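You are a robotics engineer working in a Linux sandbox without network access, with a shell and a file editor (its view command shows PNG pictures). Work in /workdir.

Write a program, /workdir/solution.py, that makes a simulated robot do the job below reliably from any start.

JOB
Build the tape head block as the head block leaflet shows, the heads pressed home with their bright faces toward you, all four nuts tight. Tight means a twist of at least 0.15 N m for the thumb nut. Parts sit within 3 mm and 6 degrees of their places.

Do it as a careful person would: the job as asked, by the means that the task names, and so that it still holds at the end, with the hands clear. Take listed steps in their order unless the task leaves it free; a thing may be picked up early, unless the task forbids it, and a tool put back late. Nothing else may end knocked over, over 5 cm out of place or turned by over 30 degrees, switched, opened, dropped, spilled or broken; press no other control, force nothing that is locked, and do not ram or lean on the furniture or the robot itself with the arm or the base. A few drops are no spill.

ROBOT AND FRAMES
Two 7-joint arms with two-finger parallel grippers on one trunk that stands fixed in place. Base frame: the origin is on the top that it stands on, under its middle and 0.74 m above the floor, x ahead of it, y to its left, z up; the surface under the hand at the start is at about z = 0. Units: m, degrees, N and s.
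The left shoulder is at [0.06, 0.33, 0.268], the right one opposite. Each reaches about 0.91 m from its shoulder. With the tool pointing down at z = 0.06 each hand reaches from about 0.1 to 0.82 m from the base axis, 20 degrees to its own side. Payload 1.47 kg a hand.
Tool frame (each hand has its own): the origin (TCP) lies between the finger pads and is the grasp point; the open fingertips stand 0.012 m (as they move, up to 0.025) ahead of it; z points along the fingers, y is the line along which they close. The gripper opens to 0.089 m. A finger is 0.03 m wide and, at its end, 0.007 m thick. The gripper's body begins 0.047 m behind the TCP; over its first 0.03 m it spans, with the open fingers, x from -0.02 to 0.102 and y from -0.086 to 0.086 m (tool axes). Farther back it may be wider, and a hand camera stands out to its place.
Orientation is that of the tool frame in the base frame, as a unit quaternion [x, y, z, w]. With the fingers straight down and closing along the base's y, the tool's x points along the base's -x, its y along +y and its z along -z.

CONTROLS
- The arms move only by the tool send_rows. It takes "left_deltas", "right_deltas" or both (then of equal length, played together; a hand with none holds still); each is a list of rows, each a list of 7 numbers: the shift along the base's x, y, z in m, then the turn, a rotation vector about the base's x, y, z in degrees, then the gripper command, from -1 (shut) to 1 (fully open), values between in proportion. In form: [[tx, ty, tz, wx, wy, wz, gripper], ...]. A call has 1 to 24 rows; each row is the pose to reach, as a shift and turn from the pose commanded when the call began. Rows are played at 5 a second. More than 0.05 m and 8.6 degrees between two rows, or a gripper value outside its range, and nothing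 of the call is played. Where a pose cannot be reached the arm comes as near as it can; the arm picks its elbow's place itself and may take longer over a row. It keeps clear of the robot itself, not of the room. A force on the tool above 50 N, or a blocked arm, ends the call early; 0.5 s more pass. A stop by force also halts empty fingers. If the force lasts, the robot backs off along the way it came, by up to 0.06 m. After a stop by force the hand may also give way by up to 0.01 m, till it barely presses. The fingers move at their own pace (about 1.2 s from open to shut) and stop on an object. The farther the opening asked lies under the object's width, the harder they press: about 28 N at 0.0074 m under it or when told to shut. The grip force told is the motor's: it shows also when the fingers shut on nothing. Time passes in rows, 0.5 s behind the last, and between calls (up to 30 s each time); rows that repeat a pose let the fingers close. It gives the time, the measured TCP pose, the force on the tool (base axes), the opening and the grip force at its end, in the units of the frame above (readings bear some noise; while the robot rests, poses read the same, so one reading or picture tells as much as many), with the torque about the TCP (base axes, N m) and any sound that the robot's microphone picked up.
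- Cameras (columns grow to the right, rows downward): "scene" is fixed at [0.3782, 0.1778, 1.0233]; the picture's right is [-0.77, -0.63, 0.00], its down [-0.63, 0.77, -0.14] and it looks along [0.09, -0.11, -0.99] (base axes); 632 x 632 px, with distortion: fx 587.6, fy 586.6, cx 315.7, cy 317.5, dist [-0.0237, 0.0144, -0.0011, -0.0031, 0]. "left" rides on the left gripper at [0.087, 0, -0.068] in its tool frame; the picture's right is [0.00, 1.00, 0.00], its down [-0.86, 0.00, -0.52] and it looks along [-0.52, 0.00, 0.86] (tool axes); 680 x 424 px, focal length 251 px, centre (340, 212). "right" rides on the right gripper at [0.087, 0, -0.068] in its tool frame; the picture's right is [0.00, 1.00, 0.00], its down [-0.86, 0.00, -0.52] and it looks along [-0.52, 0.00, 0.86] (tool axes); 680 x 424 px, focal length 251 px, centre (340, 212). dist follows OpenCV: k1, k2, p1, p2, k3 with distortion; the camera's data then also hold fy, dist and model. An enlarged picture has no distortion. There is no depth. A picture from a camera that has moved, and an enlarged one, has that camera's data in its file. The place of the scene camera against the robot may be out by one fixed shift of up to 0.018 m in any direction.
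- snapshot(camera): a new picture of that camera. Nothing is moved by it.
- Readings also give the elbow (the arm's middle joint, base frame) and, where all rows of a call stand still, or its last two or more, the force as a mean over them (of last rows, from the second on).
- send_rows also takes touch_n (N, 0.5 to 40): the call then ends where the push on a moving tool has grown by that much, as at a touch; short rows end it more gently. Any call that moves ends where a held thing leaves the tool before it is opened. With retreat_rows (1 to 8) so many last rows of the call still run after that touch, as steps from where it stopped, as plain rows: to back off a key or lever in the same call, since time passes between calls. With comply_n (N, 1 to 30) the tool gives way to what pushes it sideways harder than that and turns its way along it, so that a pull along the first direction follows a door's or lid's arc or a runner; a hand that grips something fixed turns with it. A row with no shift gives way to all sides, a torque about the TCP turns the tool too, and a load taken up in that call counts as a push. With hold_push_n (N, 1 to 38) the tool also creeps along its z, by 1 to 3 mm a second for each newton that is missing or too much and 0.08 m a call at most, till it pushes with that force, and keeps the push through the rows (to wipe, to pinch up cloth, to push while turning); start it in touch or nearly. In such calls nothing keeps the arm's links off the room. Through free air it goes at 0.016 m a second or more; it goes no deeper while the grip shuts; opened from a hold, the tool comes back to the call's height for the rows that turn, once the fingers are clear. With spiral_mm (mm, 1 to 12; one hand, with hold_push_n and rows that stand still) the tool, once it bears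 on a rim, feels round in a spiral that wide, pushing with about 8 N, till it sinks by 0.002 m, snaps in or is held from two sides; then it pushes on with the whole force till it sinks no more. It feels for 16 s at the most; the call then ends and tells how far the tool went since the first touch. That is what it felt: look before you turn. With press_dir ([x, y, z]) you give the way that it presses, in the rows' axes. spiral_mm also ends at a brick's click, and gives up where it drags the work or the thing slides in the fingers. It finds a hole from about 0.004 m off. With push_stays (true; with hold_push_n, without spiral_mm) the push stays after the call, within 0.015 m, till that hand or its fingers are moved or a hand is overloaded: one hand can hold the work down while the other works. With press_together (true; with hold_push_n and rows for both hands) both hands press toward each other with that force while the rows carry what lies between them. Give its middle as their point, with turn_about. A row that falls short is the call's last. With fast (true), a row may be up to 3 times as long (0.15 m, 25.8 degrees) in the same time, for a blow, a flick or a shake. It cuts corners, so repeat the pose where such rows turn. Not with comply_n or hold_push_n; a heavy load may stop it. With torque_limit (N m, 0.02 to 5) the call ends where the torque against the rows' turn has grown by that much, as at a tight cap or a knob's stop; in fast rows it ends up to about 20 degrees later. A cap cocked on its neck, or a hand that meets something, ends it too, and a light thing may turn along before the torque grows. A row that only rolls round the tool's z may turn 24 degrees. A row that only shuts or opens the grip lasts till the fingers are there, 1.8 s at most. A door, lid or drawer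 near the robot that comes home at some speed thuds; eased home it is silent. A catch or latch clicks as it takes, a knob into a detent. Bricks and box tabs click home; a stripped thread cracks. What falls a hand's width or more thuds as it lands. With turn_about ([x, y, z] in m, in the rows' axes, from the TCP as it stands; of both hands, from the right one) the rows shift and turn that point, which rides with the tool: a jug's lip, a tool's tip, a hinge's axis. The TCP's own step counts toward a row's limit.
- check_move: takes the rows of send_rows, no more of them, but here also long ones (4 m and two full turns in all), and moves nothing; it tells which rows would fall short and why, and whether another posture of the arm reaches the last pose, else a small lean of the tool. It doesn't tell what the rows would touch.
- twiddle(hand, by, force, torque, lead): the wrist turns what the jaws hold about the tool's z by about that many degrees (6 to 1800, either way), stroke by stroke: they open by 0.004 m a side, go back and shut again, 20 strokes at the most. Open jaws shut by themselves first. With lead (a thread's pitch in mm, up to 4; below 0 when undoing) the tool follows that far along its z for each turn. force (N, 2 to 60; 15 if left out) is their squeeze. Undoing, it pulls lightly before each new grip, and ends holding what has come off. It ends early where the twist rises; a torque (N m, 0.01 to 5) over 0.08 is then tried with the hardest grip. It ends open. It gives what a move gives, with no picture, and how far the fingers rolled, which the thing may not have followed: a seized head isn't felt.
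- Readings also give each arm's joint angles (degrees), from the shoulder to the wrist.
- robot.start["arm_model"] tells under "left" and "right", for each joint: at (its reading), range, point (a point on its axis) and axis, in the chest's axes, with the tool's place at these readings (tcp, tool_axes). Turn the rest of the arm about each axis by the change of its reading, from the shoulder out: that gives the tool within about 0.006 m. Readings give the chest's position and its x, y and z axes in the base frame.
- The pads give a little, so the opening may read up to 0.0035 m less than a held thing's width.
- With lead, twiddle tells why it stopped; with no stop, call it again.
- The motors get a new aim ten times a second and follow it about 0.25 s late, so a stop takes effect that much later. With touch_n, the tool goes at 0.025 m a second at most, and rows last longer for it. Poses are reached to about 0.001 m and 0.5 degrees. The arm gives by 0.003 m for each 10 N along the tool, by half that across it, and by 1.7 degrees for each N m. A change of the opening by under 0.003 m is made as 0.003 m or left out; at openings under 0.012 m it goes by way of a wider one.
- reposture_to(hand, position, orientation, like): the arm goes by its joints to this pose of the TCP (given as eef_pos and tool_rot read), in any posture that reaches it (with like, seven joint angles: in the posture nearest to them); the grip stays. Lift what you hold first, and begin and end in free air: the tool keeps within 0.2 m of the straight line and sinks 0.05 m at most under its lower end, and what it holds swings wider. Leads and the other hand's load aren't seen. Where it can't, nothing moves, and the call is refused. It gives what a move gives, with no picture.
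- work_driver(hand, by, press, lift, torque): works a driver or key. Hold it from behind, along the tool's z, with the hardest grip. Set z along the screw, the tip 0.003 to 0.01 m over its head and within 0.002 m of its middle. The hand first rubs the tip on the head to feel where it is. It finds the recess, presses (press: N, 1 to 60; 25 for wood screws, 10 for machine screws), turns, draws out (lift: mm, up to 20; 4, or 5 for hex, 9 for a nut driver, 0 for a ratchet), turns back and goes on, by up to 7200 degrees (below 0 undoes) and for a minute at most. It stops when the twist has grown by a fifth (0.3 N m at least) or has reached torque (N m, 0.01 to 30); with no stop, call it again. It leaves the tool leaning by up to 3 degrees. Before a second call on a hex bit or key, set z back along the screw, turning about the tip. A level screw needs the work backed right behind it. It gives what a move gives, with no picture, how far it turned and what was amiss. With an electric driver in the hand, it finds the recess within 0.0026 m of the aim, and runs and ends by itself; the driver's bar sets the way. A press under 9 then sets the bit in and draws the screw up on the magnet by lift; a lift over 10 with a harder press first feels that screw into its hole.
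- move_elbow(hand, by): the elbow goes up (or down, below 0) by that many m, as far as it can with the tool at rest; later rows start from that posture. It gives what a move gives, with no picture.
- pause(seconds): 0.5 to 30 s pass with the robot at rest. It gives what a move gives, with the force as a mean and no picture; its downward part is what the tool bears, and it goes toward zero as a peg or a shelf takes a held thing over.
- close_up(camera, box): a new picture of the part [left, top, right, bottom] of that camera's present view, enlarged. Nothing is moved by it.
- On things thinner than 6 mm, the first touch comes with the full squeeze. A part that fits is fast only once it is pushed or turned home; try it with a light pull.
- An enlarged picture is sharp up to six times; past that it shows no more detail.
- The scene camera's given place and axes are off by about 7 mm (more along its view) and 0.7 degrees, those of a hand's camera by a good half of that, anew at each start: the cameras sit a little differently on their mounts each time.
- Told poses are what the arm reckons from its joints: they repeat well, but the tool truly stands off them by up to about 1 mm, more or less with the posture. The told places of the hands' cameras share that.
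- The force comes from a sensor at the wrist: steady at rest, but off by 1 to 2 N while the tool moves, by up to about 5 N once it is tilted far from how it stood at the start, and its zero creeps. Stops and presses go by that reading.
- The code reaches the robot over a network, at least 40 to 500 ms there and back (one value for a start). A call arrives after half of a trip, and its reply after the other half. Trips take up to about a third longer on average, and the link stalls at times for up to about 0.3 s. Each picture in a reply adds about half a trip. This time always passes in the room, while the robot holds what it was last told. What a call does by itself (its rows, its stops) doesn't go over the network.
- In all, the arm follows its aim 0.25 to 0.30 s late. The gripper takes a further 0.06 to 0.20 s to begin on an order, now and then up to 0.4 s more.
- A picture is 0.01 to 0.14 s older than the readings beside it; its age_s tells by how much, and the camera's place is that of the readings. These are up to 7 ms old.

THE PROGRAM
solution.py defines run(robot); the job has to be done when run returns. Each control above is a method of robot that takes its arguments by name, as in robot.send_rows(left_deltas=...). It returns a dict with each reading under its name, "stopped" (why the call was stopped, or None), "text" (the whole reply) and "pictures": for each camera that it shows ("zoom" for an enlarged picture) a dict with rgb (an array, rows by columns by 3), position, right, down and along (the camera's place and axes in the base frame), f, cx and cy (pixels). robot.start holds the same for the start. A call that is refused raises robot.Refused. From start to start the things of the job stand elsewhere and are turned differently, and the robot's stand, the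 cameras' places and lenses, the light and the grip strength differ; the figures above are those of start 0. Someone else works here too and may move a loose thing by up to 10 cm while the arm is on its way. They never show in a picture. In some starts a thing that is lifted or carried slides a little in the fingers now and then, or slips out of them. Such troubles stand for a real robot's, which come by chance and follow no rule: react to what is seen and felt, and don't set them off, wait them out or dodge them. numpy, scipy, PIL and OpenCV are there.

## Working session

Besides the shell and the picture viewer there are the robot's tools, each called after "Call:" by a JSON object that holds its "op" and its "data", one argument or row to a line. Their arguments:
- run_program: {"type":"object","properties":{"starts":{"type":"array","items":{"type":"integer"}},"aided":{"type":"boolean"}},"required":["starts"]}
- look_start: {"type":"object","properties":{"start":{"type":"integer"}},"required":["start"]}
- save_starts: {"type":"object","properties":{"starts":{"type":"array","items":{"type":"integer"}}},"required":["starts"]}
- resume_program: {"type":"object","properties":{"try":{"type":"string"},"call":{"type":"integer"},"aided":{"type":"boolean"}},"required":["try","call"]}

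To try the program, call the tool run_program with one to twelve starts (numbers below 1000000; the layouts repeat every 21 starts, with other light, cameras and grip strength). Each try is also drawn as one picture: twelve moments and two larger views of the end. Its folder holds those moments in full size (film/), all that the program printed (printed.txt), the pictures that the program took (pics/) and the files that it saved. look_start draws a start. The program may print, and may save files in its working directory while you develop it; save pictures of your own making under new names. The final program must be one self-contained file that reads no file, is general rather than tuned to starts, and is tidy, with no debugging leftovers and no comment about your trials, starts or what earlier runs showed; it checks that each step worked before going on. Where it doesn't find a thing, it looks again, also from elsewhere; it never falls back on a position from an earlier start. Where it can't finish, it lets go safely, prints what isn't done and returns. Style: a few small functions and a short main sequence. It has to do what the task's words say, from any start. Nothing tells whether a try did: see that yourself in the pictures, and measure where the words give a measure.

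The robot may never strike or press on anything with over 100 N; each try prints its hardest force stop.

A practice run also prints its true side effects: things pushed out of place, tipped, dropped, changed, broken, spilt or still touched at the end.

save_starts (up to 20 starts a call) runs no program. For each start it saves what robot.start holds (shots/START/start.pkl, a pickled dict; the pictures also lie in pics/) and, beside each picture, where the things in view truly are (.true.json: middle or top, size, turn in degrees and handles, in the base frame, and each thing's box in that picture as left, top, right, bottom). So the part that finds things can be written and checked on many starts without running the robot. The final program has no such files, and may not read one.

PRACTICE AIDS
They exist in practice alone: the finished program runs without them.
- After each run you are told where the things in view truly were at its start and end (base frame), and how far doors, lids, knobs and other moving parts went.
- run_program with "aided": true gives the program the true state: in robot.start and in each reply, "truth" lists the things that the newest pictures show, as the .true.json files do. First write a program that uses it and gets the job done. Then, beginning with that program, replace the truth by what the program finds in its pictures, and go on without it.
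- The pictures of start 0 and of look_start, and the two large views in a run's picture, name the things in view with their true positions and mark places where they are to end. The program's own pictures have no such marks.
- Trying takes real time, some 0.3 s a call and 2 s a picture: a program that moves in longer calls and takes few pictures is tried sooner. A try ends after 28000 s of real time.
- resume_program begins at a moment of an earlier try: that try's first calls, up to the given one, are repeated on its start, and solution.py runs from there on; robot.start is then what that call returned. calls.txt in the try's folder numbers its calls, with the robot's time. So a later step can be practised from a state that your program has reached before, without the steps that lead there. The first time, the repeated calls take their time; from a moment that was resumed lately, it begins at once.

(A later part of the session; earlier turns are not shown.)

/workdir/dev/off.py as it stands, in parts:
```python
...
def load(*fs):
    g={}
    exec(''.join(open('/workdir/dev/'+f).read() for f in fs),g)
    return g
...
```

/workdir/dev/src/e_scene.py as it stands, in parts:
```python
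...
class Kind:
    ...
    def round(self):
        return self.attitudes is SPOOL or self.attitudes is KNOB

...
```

```bash
cd /workdir/dev; cat t0.py t2.py t3.py cache.py lay.py; ls ../runs | head -80; ls ../shots | head -40; ls ../start0/pics
```

```text
import time
T0=time.time()
def travel(s,T):
    q=s.solve(T[None])[0][0]
    for n in range(2,200):
        t=np.linspace(0,1,n)[:,None]
        P=s.chain(s.joints+(q-s.joints)*t)[0]
        P[:,:3,3]=s.aim[:3,3]+(T[:3,3]-s.aim[:3,3])*t
        P[0]=s.aim; P[-1]=T
        if distance(P[1:],P[:-1]).max()<0.045 and norm(rotation_between(P[1:],P[:-1]),axis=1).max()<8: break
    r=s.play(P[1:])
    if r or distance(s.tool,T)>0.004: print('travel',r,es(s.tool),es(T))
def view_pose(P,R,dist):
    C=R@MOUNT; return pose(R,np.array(P)-dist*C[:3,2]-C[:3,3])
N=[0]
def show(v,items,tag):
    N[0]+=1; cv2.imwrite(f'o{N[0]:02d}_{tag}.png',draw(v,items))
def txt(a,tag):
    t=a.reply['text'].split('\n'); print('  >',tag,'real',round(time.time()-T0),'z',round(a.tool[2,3]*1e3,1),'F',a.force,'w',a.width,' | '.join(x for x in t if not x.startswith(('right_','left_','chest','right j','left j'))))
def cal(L):
    V=[]; plate=shift([0.465,-0.005,0.03])@turn(Z,180)
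    for yaw,tilt in ((-110,0),(-20,35),(90,0),(90,35)):
        travel(L,view_pose(plate[:3,3],pointing_down(yaw,tilt),0.25))
        v=L.look(apply(plate,PLATE.edges[:,:3]),0.015); v.guess=fit(PLATE,plate,[v],(8,8,5,3,2,1,1,.5),(20,20,20,1,1,3)); V.append(v); print(es(v.guess))
    L.mount_error,plate=fit_mount(V,plate); print('mount',es(L.mount_error),'plate',es(plate))
    return plate
def pick(L,shape,T,yaw,width,depth,tag):
    """depth: tips below the centre"""
    travel(L,view_pose(T[:3,3],pointing_down(yaw-70,0),0.21)); v1=L.look(T[:3,3],0.035)
    T=fit(shape,T,[v1],(4,3,2,1,.5),(3,3,1,1,1,5))
    G=shift(T[:3,3]+(fingertips(width)-depth)*Z)@pointing_down(yaw)
    L.opening=width+0.014; travel(L,pose(G,[*G[:2,3],0.13])); L.move(shift(0.06*Z)@G); v2=L.look(T[:3,3],0.03)
    T=fit(shape,T,[v1,v2]); print(tag,'at',es(T)); show(v2,[(shape,T)],tag+'hover')
    G=shift(T[:3,3]+(fingertips(width)-depth)*Z)@pointing_down(yaw)
    if tag=='head': G=pose(frame(-Z,-T[:3,1]),G[:3,3])
    L.move(shift(0.025*Z)@G); L.move(G,touch_n=6); txt(L,'down'); L.grip(0); txt(L,'shut')
    v=L.look(T[:3,3],0.025); H=inv(L.tool)@T; print(' expected',es(H)); print(' free fit',es(inv(L.tool)@fit(shape,T,[v],axes=L.tool)))
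    L.rise(0.13-L.aim[2,3]); txt(L,'up')
    return H
def inhand(L,shape,H,tag):
    v=L.look((L.tool@H)[:3,3],0.025); T=fit(shape,L.tool@H,[v],axes=L.tool); print(' in hand free',es(inv(L.tool)@T))
    T=fit(shape,L.tool@H,[v],spread=(3,1,0.01,0.05,0.05,1),axes=L.tool); print(' in hand tied',es(inv(L.tool)@T)); show(v,[(shape,T)],tag+'hand')
    return inv(L.tool)@T
def above(L,shape,H,plate,seat,up,tag,rnd=True,yaw=90):
    def goal(plate):
        S=plate@shift(np.array(seat)*MM)
        if rnd: return shift(S[:3,3]-pointing_down(yaw)[:3,:3]@H[:3,3])@pointing_down(yaw)
        return S@inv(H)
    G=goal(plate); travel(L,pose(G,[*G[:2,3],0.13])); L.move(shift(up*Z)@G)
    v=L.look(apply(plate,[(seat[0]*MM+a,b,0) for a in(-0.07,0.07) for b in (-0.06,0.03)])); v.blockers.append((shape,L.tool@H))
    p2=fit(PLATE,plate,[v],(1.5,1,.5,.5),(1,1,.3,.01,.01,.3)); print(' plate',es(p2)); show(v,[(PLATE,p2)],tag+'plate')
    H=inhand(L,shape,H,tag); G=goal(p2); print(' corr',es(inv(L.tool)@shift(up*Z)@G)); L.move(shift(up*Z)@G)
    return G
def after(L,shape,plate,seat,width,tag):
    L.grip(width+0.010); txt(L,'open'); L.rise(0.06); S=plate@shift(np.array(seat)*MM)
    v=L.look(S[:3,3],0.03); T=fit(shape,S,[v],spread=(3,3,3,2,2,3)); print(' placed',es(inv(plate)@T)); show(v,[(shape,T)],tag+'done'); L.rise(max(0.001,0.13-L.aim[2,3]))
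def run(robot):
    print('begin',time.time())
    L=Arm(robot,'left'); R=Arm(robot,'right')
    R.rise(0.42-R.aim[2,3]); travel(R,shift([0.25,-0.36,0.42])@pointing_down(0))
    plate=cal(L)
    S=head_shape(); seat=(-44,24.6,11)
    H=pick(L,S,shift([0.6467,0.056,0.033])@turn(Z,180),90,0.022,0.005,'head')
    B=shift([0.45,0.2,0.019])@turn(Z,180); G=pose(pointing_down(90),(B@inv(H))[:3,3])
    travel(L,pose(G,[*G[:2,3],0.13])); L.move(shift(0.004*Z)@G); L.move(shift(-0.004*Z)@G,step=0.002,touch_n=2); txt(L,'bench'); print(es(G))
    L.grip(0.036); L.rise(0.05); robot.pause(seconds=3)
    v=L.look(B[:3,3],0.04); show(v,[(S,B)],'bench')
    t=[t for t in robot.snapshot(camera='left')['truth'] if t['name']=='erase head'] ; print(t)
    if not t or t[0]['tilt']>10: return
    H=pick(L,S,B,90,0.022,0.005,'head')
    H0=H.copy()
    above(L,S,H,plate,seat,0.02,'head',False)
    G=plate@shift(np.array(seat)*MM)@inv(H0); G=pose(frame(-Z,G[:3,0]),G[:3,3]); print('goal',es(G))
    L.move(shift(0.010*Z)@G); txt(L,'near')
    L.play([L.aim]*5,hold_push_n=25,spiral_mm=3); txt(L,'spiral'); print(es(L.tool))
    L.play([L.aim]*5,hold_push_n=35); txt(L,'push'); print(es(L.tool))
    after(L,S,plate,seat,0.022,'head')
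    print('end',time.time())
LOG=[]
def cam(p,yaw,tilt):
    Rm=pointing_down(yaw,tilt); return pose(Rm,np.array(p)-(Rm@MOUNT)[:3,3])
def keep(a,v,tag): LOG.append(dict(tag=tag,arm=a.name,picture=v.picture,width=a.width,joints=a.joints,bias=a.bias.copy()))
class Spy:
    def __init__(s,r): s.r=r; s.start=r.start; s.truth={}
    def __getattr__(s,n):
        def f(**k):
            x=getattr(s.r,n)(**k)
            for t in x.get('truth',[]): s.truth[t['name'],round(t['centre'][0],2),round(t['centre'][1],2)]=t
            return x
        return f
def run(robot):
    print('begin',time.time()); robot=Spy(robot)
    L=Arm(robot,'left'); R=Arm(robot,'right')
    R.rise(0.42-R.aim[2,3]); travel(R,shift([0.25,-0.36,0.42])@pointing_down(0))
    for x,y in ((0.17,-0.055),(0.38,-0.055),(0.59,-0.055),(0.8,-0.055),(0.45,0.28)):
        travel(L,cam((np.clip(x,0.22,0.73),y,0.4),0,np.interp(x,[0.2,0.4,0.6,0.8],[5,20,20,32])))
        keep(L,L.look([(x+a,y+b,0.01) for a in (-0.125,0.125) for b in (-0.19,0.19)]),'survey')
    c=[t['centre'] for t in robot.truth.values() if t['name']=='head block plate'][0]
    plate=shift([c[0],c[1],0.03])@turn(Z,180)
    for a,s in ((L,1),(R,-1)):
        for yaw,tilt in ((-110,0),(-20,35),(90,0),(90,35)):
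            travel(a,view_pose(plate[:3,3],pointing_down(s*yaw,tilt),0.25))
            keep(a,a.look(apply(plate,PLATE.edges[:,:3]),0.015),'cal')
        if s==1:
            if abs(c[0]-0.465)>0.02 or True:
                for p in ((0.3,0.1,0.3),(0.3,-0.05,0.3)):
                    travel(L,cam(p,0,-25)); keep(L,L.look([(0,0.05,0.1)],0.5),'pole')
            travel(L,shift([0.2,0.43,0.34])@pointing_down(0))
    pickle.dump((LOG,list(robot.truth.values())),open('log.pkl','wb'))
    print('end',time.time())
from off import *
globals().update(load('src/a_geom.py','src/b_shapes.py','src/c_view.py','src/d_arm.py','dbg.py'))
out={}
for s in range(105,126):
    LOG,truth=pickle.load(open(glob.glob(f'../runs/*_start{s}/log.pkl')[0],'rb'))
    c=[t['centre'] for t in truth if t['name']=='head block plate'][0]
    res={}; line=f'{s}'
    for arm in ('left','right'):
        plate=shift([c[0],c[1],0.03])@turn(Z,180); V=[]; t=time.time()
        for l in LOG:
            if l['tag']=='cal' and l['arm']==arm:
                p=l['picture']; told=shift(p['position'])@frame(p['along'],p['right'])
                V.append(View(p,told,told,plate[:3,3],[(finger_shape(l['width']),told@inv(MOUNT))]))
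        err,plate=fit_mount(V,plate); res[arm]=(err,plate)
        for v in V: v.camera=v.told@err
        line+=f' | {es(plate)} {np.round([agreement(PLATE,plate,[v])[1] for v in V],2)}'
    print(line,round(time.time()-t,1))
    out[s]=res
pickle.dump(out,open('calib.pkl','wb'))
import json,glob,collections
def layout(s):
    T={}
    for k in (s,s+21,s+42):
        for f in sorted(glob.glob(f'/workdir/shots/{k}/pics/*.true.json')):
            for t in json.load(open(f))['things']: T[(t['name'],tuple(round(c,2) for c in t['centre']))]=t
    return [T[k] for k in sorted(T)]
if __name__=='__main__':
    ab={'erase head':'E','record head':'R','play head':'P','hum shield':'S','tape guide':'G','nylon collar':'C','thumb nut':'N','idler roller':'I','pinch roller':'Pi','head cover':'Co'}
    for s in range(21):
        out=[]
        for t in layout(s):
            if t['name'] in ab:
                c=t['centre']; 
                out.append(f"{ab[t['name']]}({c[0]*1e3:.0f},{c[1]*1e3:.0f},{c[2]*1e3:.0f}"+(f" t{t['tilt']:.0f}" if t['tilt']>2 else '')+')')
        print(s,' '.join(out))
    print(json.dumps(layout(0)[0]))
    print(sorted({t['name'] for s in range(21) for t in layout(s)}))
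002_start1
004_start1
005_start1
006_start1
007_start1
008_start1
009_start1
010_start3
011_start3
012_start3
012_start7
013_start105
013_start106
013_start107
013_start108
013_start109
013_start110
013_start111
013_start112
013_start113
013_start114
013_start115
013_start116
014_start117
014_start118
014_start119
014_start120
014_start121
014_start122
014_start123
014_start124
014_start125
0
1
10
11
12
13
14
15
16
17
18
19
2
20
21
22
23
3
4
42
5
6
7
8
9
000_left.json
000_left.png
000_right.json
000_right.png
000_scene.json
000_scene.png
```

View /workdir/start0/pics/000_scene.png

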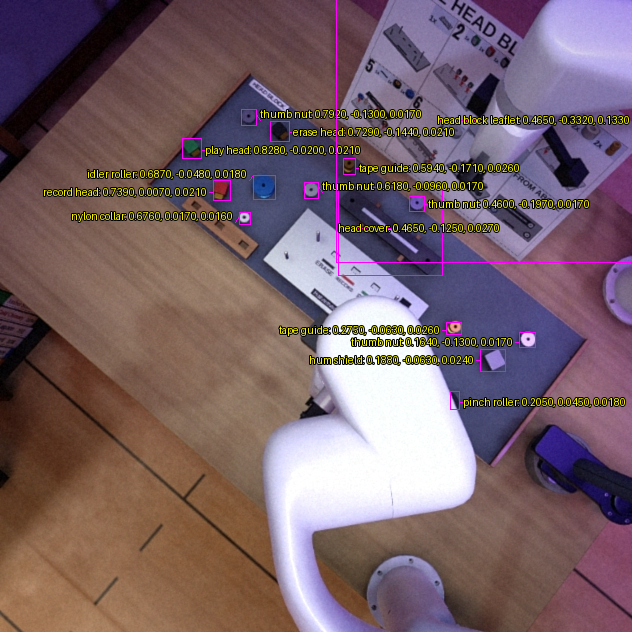

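```bash
cd /workdir/dev; python3 lay.py | head -120
```

```text
0 E(729,-144,21 t90) Co(465,-125,27) S(188,-63,24) I(687,-48,18) C(263,3,16) C(676,17,16) Pi(205,45,18) P(828,-20,21 t90) R(739,7,21 t90) G(275,-63,26) G(594,-171,26) N(164,-130,17) N(460,-197,17) N(618,-96,17) N(792,-130,17)
1 E(696,28,23 t100) Co(465,-125,27) S(103,10,24) I(761,-148,18) C(247,-42,16) C(534,89,10 t41) Pi(205,45,18) P(796,13,21 t90) R(799,72,21 t90) G(276,-107,26) G(538,-221,9 t90) N(203,-130,17) N(317,-129,17) N(636,-125,17) N(687,-124,17)
2 E(807,91,13 t36) Co(465,-125,27) S(152,-10,24) I(735,-116,18) C(234,-42,16) C(791,-127,16) Pi(205,45,18) P(822,-24,20 t90) R(655,3,20 t90) G(335,-102,26) G(619,-170,26) N(119,89,11 t47) N(294,-20,17) N(522,-185,17) N(736,-168,17)
3 E(645,56,29) Co(465,-125,27) S(115,-66,24) I(748,-151,18) C(263,-41,16) C(802,22,16) Pi(205,45,18) P(771,-44,21 t90) R(817,-36,21 t90) G(479,-179,26) G(570,-192,26) N(197,-88,17) N(337,-182,17) N(665,-174,17) N(690,-12,17)
4 E(806,-16,21 t90) Co(465,-125,27) S(419,108,13 t90) I(782,-75,18) C(258,-48,16) C(606,78,16) Pi(205,45,18) P(706,-43,21 t90) R(713,-8,21 t90) G(248,-90,26) G(645,-10,26) N(150,-9,17) N(510,-177,17) N(628,-135,17) N(695,-153,17)
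5 E(714,-92,21 t90) Co(465,-125,27) S(180,-91,24) I(788,-87,18) C(221,-49,16) C(724,-164,16) Pi(205,45,18) P(469,101,11 t90) R(787,73,23 t99) G(267,-85,26) G(645,-10,26) N(157,66,17) N(357,-186,17) N(673,-169,17) N(814,-28,17)
6 E(695,-29,21 t90) Co(465,-125,27) S(168,-30,24) I(826,-26,18) C(264,40,16) C(748,-119,16) Pi(205,45,18) P(521,103,11 t90) R(745,-70,21 t90) G(252,-145,26) G(398,-197,26) N(98,-4,17) N(327,-142,17) N(681,-126,17) N(723,22,17)
7 E(645,56,29) Co(465,-125,27) S(138,58,24) I(704,-107,18) C(230,-10,16) C(709,-172,16) Pi(205,45,18) P(830,-40,21 t90) R(743,-30,21 t90) G(275,-153,26) G(539,-179,26) N(141,-21,17) N(424,-198,17) N(609,-120,17) N(773,15,17)
8 E(812,-27,21 t90) Co(465,-125,27) S(179,-115,24) I(826,53,18) C(249,-47,16) C(730,-57,16) Pi(205,45,18) P(660,14,21 t90) R(698,-181,21 t90) G(300,-137,26) G(625,-34,26) N(192,-51,17) N(458,-184,17) N(521,-182,17) N(805,-106,17)
9 E(793,-94,21 t90) Co(465,-125,27) S(316,111,14 t90) I(743,-110,18) C(209,-9,16) C(546,95,9 t90) Pi(252,47,18) P(820,53,21 t90) R(831,-23,22 t94) G(428,-171,26) G(667,-163,26) N(110,-57,17) N(312,-101,17) N(562,-197,17) N(704,-38,17)
10 E(741,-139,21 t90) Co(465,-125,27) S(210,-87,24) I(648,-7,18) C(217,-45,16) C(739,-58,16) Pi(252,47,18) P(705,19,21 t90) R(824,-62,21 t90) G(432,-182,26) G(518,-175,26) N(124,53,17) N(319,-142,17) N(635,-113,17) N(796,-119,17)
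11 E(687,21,20 t90) Co(465,-125,27) S(430,97,18 t27) I(703,-35,18) C(204,-21,16) C(795,59,16) Pi(205,45,18) P(793,-126,20 t90) R(773,-49,20 t90) G(286,-154,26) G(424,-197,26) N(237,-123,17) N(321,-110,17) N(633,-117,17) N(705,-169,17)
12 E(806,17,21 t90) Co(515,-125,27) S(189,43,24) I(861,-101,18) C(308,-31,16) C(744,-178,16) Pi(284,49,18) P(713,19,21 t90) R(790,-148,21 t90) G(382,-196,26) G(496,-167,26) N(192,-66,17) N(619,-185,17) N(695,-75,17) N(740,-121,17)
13 E(686,-58,21 t90) Co(465,-125,27) S(156,44,24) I(805,-17,18) C(218,-56,16) C(641,20,16) Pi(205,45,18) P(610,99,15 t180) R(830,52,21 t90) G(485,-219,9 t90) G(591,-105,26) N(137,-80,17) N(384,-174,17) N(635,-153,17) N(778,-113,17)
14 E(809,-10,21 t90) Co(465,-125,27) S(110,29,24) I(646,7,18) C(230,-10,16) C(717,-137,16) Pi(205,45,18) P(828,41,21 t90) R(442,111,11 t90) G(500,-216,9 t90) G(678,-119,26) N(185,-99,17) N(452,-210,11 t44) N(595,-118,17) N(787,-136,17)
15 E(830,99,15 t180) Co(465,-125,27) S(118,60,24) I(809,-46,18) C(220,-19,16) C(737,-87,16) Pi(234,50,18) P(805,11,21 t90) R(530,91,11 t90) G(285,-10,26) G(332,-146,26) N(231,-150,17) N(287,-160,17) N(394,-210,11 t43) N(692,-162,17)
16 E(752,-159,21 t90) Co(465,-125,27) S(280,51,24) I(694,-110,18) C(240,-53,16) C(680,8,16) Pi(205,45,18) P(768,-115,21 t90) R(814,-64,21 t90) G(349,-187,26) G(474,-190,26) N(299,-89,17) N(363,88,11 t53) N(600,-118,17) N(773,24,17)
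17 E(695,-170,21 t90) Co(465,-125,27) S(135,-98,24) I(755,-127,18) C(254,40,16) C(639,17,16) Pi(205,45,18) P(802,-44,21 t90) R(805,35,21 t90) G(275,-147,26) G(648,-125,26) N(103,55,17) N(414,-196,17) N(641,-36,17) N(683,15,17)
18 E(794,-38,21 t90) Co(465,-125,27) S(110,-31,24) I(807,59,18) C(242,12,16) C(613,89,10 t41) Pi(256,-60,18) P(759,-132,21 t90) R(636,18,21 t90) G(311,-164,26) G(609,-94,26) N(256,61,17) N(532,-208,12 t54) N(582,-181,17) N(720,-67,17)
19 E(779,-49,21 t90) Co(465,-125,27) S(135,-75,24) I(741,-124,18) C(216,-49,16) C(629,19,16) Pi(228,40,18) P(848,101,11 t90) R(450,91,10 t90) G(292,-122,26) G(592,-130,26) N(233,-131,17) N(271,-24,17) N(655,-143,17) N(801,31,17)
20 E(399,103,11 t90) Co(465,-125,27) S(187,-10,24) I(710,-75,18) C(243,-28,16) C(719,-131,16) Pi(205,45,18) P(825,-49,21 t90) R(672,-2,21 t90) G(323,-176,26) G(527,-173,26) N(129,22,17) N(425,-197,17) N(678,-147,17) N(797,-4,17)
{"name": "erase head", "centre": [0.729, -0.144, 0.021], "size": [0.022, 0.021, 0.03], "yaw": 81.0, "tilt": 90, "foot_top_z": [0.01, 0.031], "box": [97, 366, 120, 386]}
['erase head', 'head block leaflet', 'head block plate', 'head cover', 'hum shield', 'idler roller', 'nylon collar', 'pinch roller', 'play head', 'record head', 'tape guide', 'thumb nut']
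```

```bash
cd /workdir/dev; tail -22 t1.py; grep -h ">" ../runs/009_start1/printed.txt | cut -c1-330 | tail -22; python3 - <<'E'
import pickle,glob,numpy as np
L,t=pickle.load(open(glob.glob('/workdir/runs/*_start105/log.pkl')[0],'rb'))
print(L[0]['picture']['rgb'].shape,L[0]['picture']['f'],[l['bias'].round(4) for l in L])
s=pickle.load(open('/workdir/shots/0/start.pkl','rb')); m=s['arm_model']['left']; print(m['range'],m['point'],s['left_elbow'])
E
```

```text
    R.rise(0.42-R.aim[2,3]); travel(R,shift([0.25,-0.36,0.42])@pointing_down(0))
    plate=cal(L)
    S=head_shape(); seat=(-44,24.6,11)
    H=pick(L,S,shift([0.6467,0.056,0.033])@turn(Z,180),90,0.022,0.005,'head')
    G=above(L,S,H,plate,seat,0.02,'head',False); print('goal z',G[2,3])
    L.move(shift(0.010*Z)@G); txt(L,'near')
    for f in (4,8,10,10):
        L.move(shift(-0.008*Z)@G,step=0.002,touch_n=f); txt(L,f'touch{f}')
    after(L,S,plate,seat,0.022,'head')
    for tag,S,c,w,h,d,seat,up in (('collar',spool(9,11.8,3.4),[0.263,-0.041,0.016],0.018,12,0.003,(105,-31,6),0.05),('pinch',spool(21,15.8,hub=11),[0.205,0.045,0.018],0.042,16,0.005,(105,-31,20),0.04)):
        H=pick(L,S,shift(np.add(c,[0.0017,-0.001,0])),0,w,d,tag)
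        G=above(L,S,H,plate,seat,up,tag,yaw=0 if tag=='collar' else 0); print('goal z',G[2,3])
        L.move(shift(-0.004*Z)@G,step=0.004,touch_n=5); txt(L,'touch')
        after(L,S,plate,seat,w,tag)
    S=spool(12.2,14,3.1); seat=(105,-31,35)
    H=pick(L,S,shift([0.199,-0.089,0.017]),0,0.025,-0.001,'nut')
    G=above(L,S,H,plate,seat,0.025,'nut',yaw=90); print('goal z',G[2,3])
    L.move(G,step=0.002,touch_n=4); txt(L,'touch')
    for i in range(4):
        L.reply=L.read(robot.twiddle(hand='left',by=1080,force=15,torque=0.3,lead=1.0)); L.aim=L.tool.copy(); txt(L,'twiddle'); print(L.joints,es(L.tool),L.reply['stopped'],[k for k in L.reply if not k.startswith(('left','right'))])
        if L.reply['stopped']: break
    after(L,S,plate,seat,0.025,'nut')
(424, 680, 3) 564.0 [array([-0.0001, -0.0011, -0.001 ]), array([-0.0002, -0.0008, -0.0012]), array([-0.0001, -0.0012, -0.0011]), array([ 0.0001, -0.0013, -0.0013]), array([-0.0002, -0.0012, -0.0012]), array([-0.0002, -0.0014, -0.0009]), array([ 0.    , -0.0014, -0.0015]), array([-0.0001, -0.0016, -0.0012]), array([ 0.0002, -0.0015, -0.001 ]), array([-0.0001, -0.0011, -0.0007]), array([-0.0003, -0.0007, -0.0007]), array([-0.0004, -0.0006, -0.0001]), array([-0.0006,  0.0001, -0.0005]), array([-0.0001,  0.0004, -0.0003]), array([-0.0005, -0.0001, -0.0001])]
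[[-175.0, 175.0], [-116.0, 118.0], [-175.0, 175.0], [-3.0, 181.0], [-175.0, 175.0], [-95.0, 178.0], [-175.0, 175.0]] [[0.06, 0.33, 0.0], [0.06, 0.33, 0.0], [0.0052, 0.4285, 0.2705], [0.0442, 0.3987, 0.2892], [0.3129, 0.1778, 0.3368], [0.3129, 0.1778, 0.3368], [0.3701, 0.1276, 0.2397]] [0.044, 0.3991, 0.557]
```

```bash
cd /workdir/dev; grep -h -i "twiddle\|touch" ../runs/01[012]_start*/printed.txt | cut -c1-420 | tail -16; python3 - <<'E'
import pickle,glob,numpy as np
L,t=pickle.load(open(glob.glob('/workdir/runs/*_start105/log.pkl')[0],'rb'))
print([l['joints'].round() for l in L])
E
```

```text
  > touch4 z 68.2 F [ 0.6 -1.9  0.9] w 0.022 clock: 45.5 | stopped in row 5 (left hand): the force on the tool changed by as much as was asked; the commanded pose now lies on the row's line, as far along as the tool got
  > touch8 z 67.9 F [ 1.1 -2.6  1.3] w 0.022 clock: 47.2 | stopped in row 5 (left hand): the force on the tool changed by as much as was asked; the commanded pose now lies on the row's line, as far along as the tool got
  > touch10 z 68.0 F [ 0.2 -2.5  2. ] w 0.022 clock: 48.9 | stopped in row 5 (left hand): the force on the tool changed by as much as was asked; the commanded pose now lies on the row's line, as far along as the tool got
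  > touch10 z 66.1 F [ 1.6 -3.5 -0.3] w 0.022 clock: 50.8 | stopped in row 6 (left hand): the force on the tool changed by as much as was asked; the commanded pose now lies on the row's line, as far along as the tool got
  > touch z 95.1 F [-0.2  0.2  0.3] w 0.0175 clock: 77.8 | stopped in row 5 (left hand): the force on the tool changed by as much as was asked; the commanded pose now lies on the row's line, as far along as the tool got
  > touch z 92.1 F [-1.   0.2  0. ] w 0.042 clock: 103.3 | stopped in row 6 (left hand): the force on the tool changed by as much as was asked; the commanded pose now lies on the row's line, as far along as the tool got
  > touch z 97.6 F [-0.3 -0.1 -0.1] w 0.0244 clock: 130.2 | stopped in row 11 (left hand): the force on the tool changed by as much as was asked; the commanded pose now lies on the row's line, as far along as the tool got
  > twiddle z 95.7 F [-0.2 -0.1 -0.2] w 0.0372 clock: 195.0 | fingers rolled: 1080.0 | strokes: 7
  > twiddle z 92.4 F [-0.6 -0.1 -0.2] w 0.0372 clock: 258.7 | fingers rolled: 1010.0 | strokes: 7
  > twiddle z 91.5 F [-0.7 -0.2 -0.6] w 0.0364 clock: 294.5 | fingers rolled: 223.0 | strokes: 4 | stopped: the twist at the wrist rose to the torque asked for
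  > spiral real 159 z 60.0 F [-0.1 -0.4  0.3] w 0.022 clock: 80.8 | the left tool went since the first touch: [-0.0012, 0.0002, -0.0073] | heard: snap | stopped in row 5 (left hand): it sank and bears again, or is held from two sides; the commanded pose is now the measured one
  > spiral real 162 z 60.7 F [-0.2  0.5  0.9] w 0.022 clock: 84.5 | the left tool went since the first touch: [-0.0006, 0.0001, -0.0065] | heard: snap | stopped in row 5 (left hand): it sank and bears again, or is held from two sides; the commanded pose is now the measured one
[array([ 22., -29.,  47., 119.,  16.,  80.,  63.]), array([  8., -16.,  49., 118.,  -4.,  63.,  58.]), array([  9.,  18.,  42.,  91., -29.,  64.,  58.]), array([ 18.,  39.,  30.,  65., -45.,  60.,  54.]), array([  4., -46.,   5., 148.,   2.,  58.,   7.]), array([ 30.,  17.,  15., 105.,  -5.,  59., -62.]), array([ 33.,  -8.,   7., 146., -51.,  13.,  68.]), array([ 29.,   9.,   7., 115.,  -1.,  56., 126.]), array([ 50.,  45.,   5.,  62., -24., 102., 145.]), array([ 37., -28.,   5., 135.,  19.,  92.,  39.]), array([ 42.,  -5.,  16., 115.,  22.,  85.,  53.]), array([ 40.,  16.,   3., 106.,  -1.,  59., -66.]), array([ 42.,  -8.,  -3., 147., -54.,  14.,  69.]), array([ 36.,   8.,  -2., 117.,   0.,  56., 125.]), array([ 56.,  44.,  -7.,  65., -17., 100., 142.])]
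```

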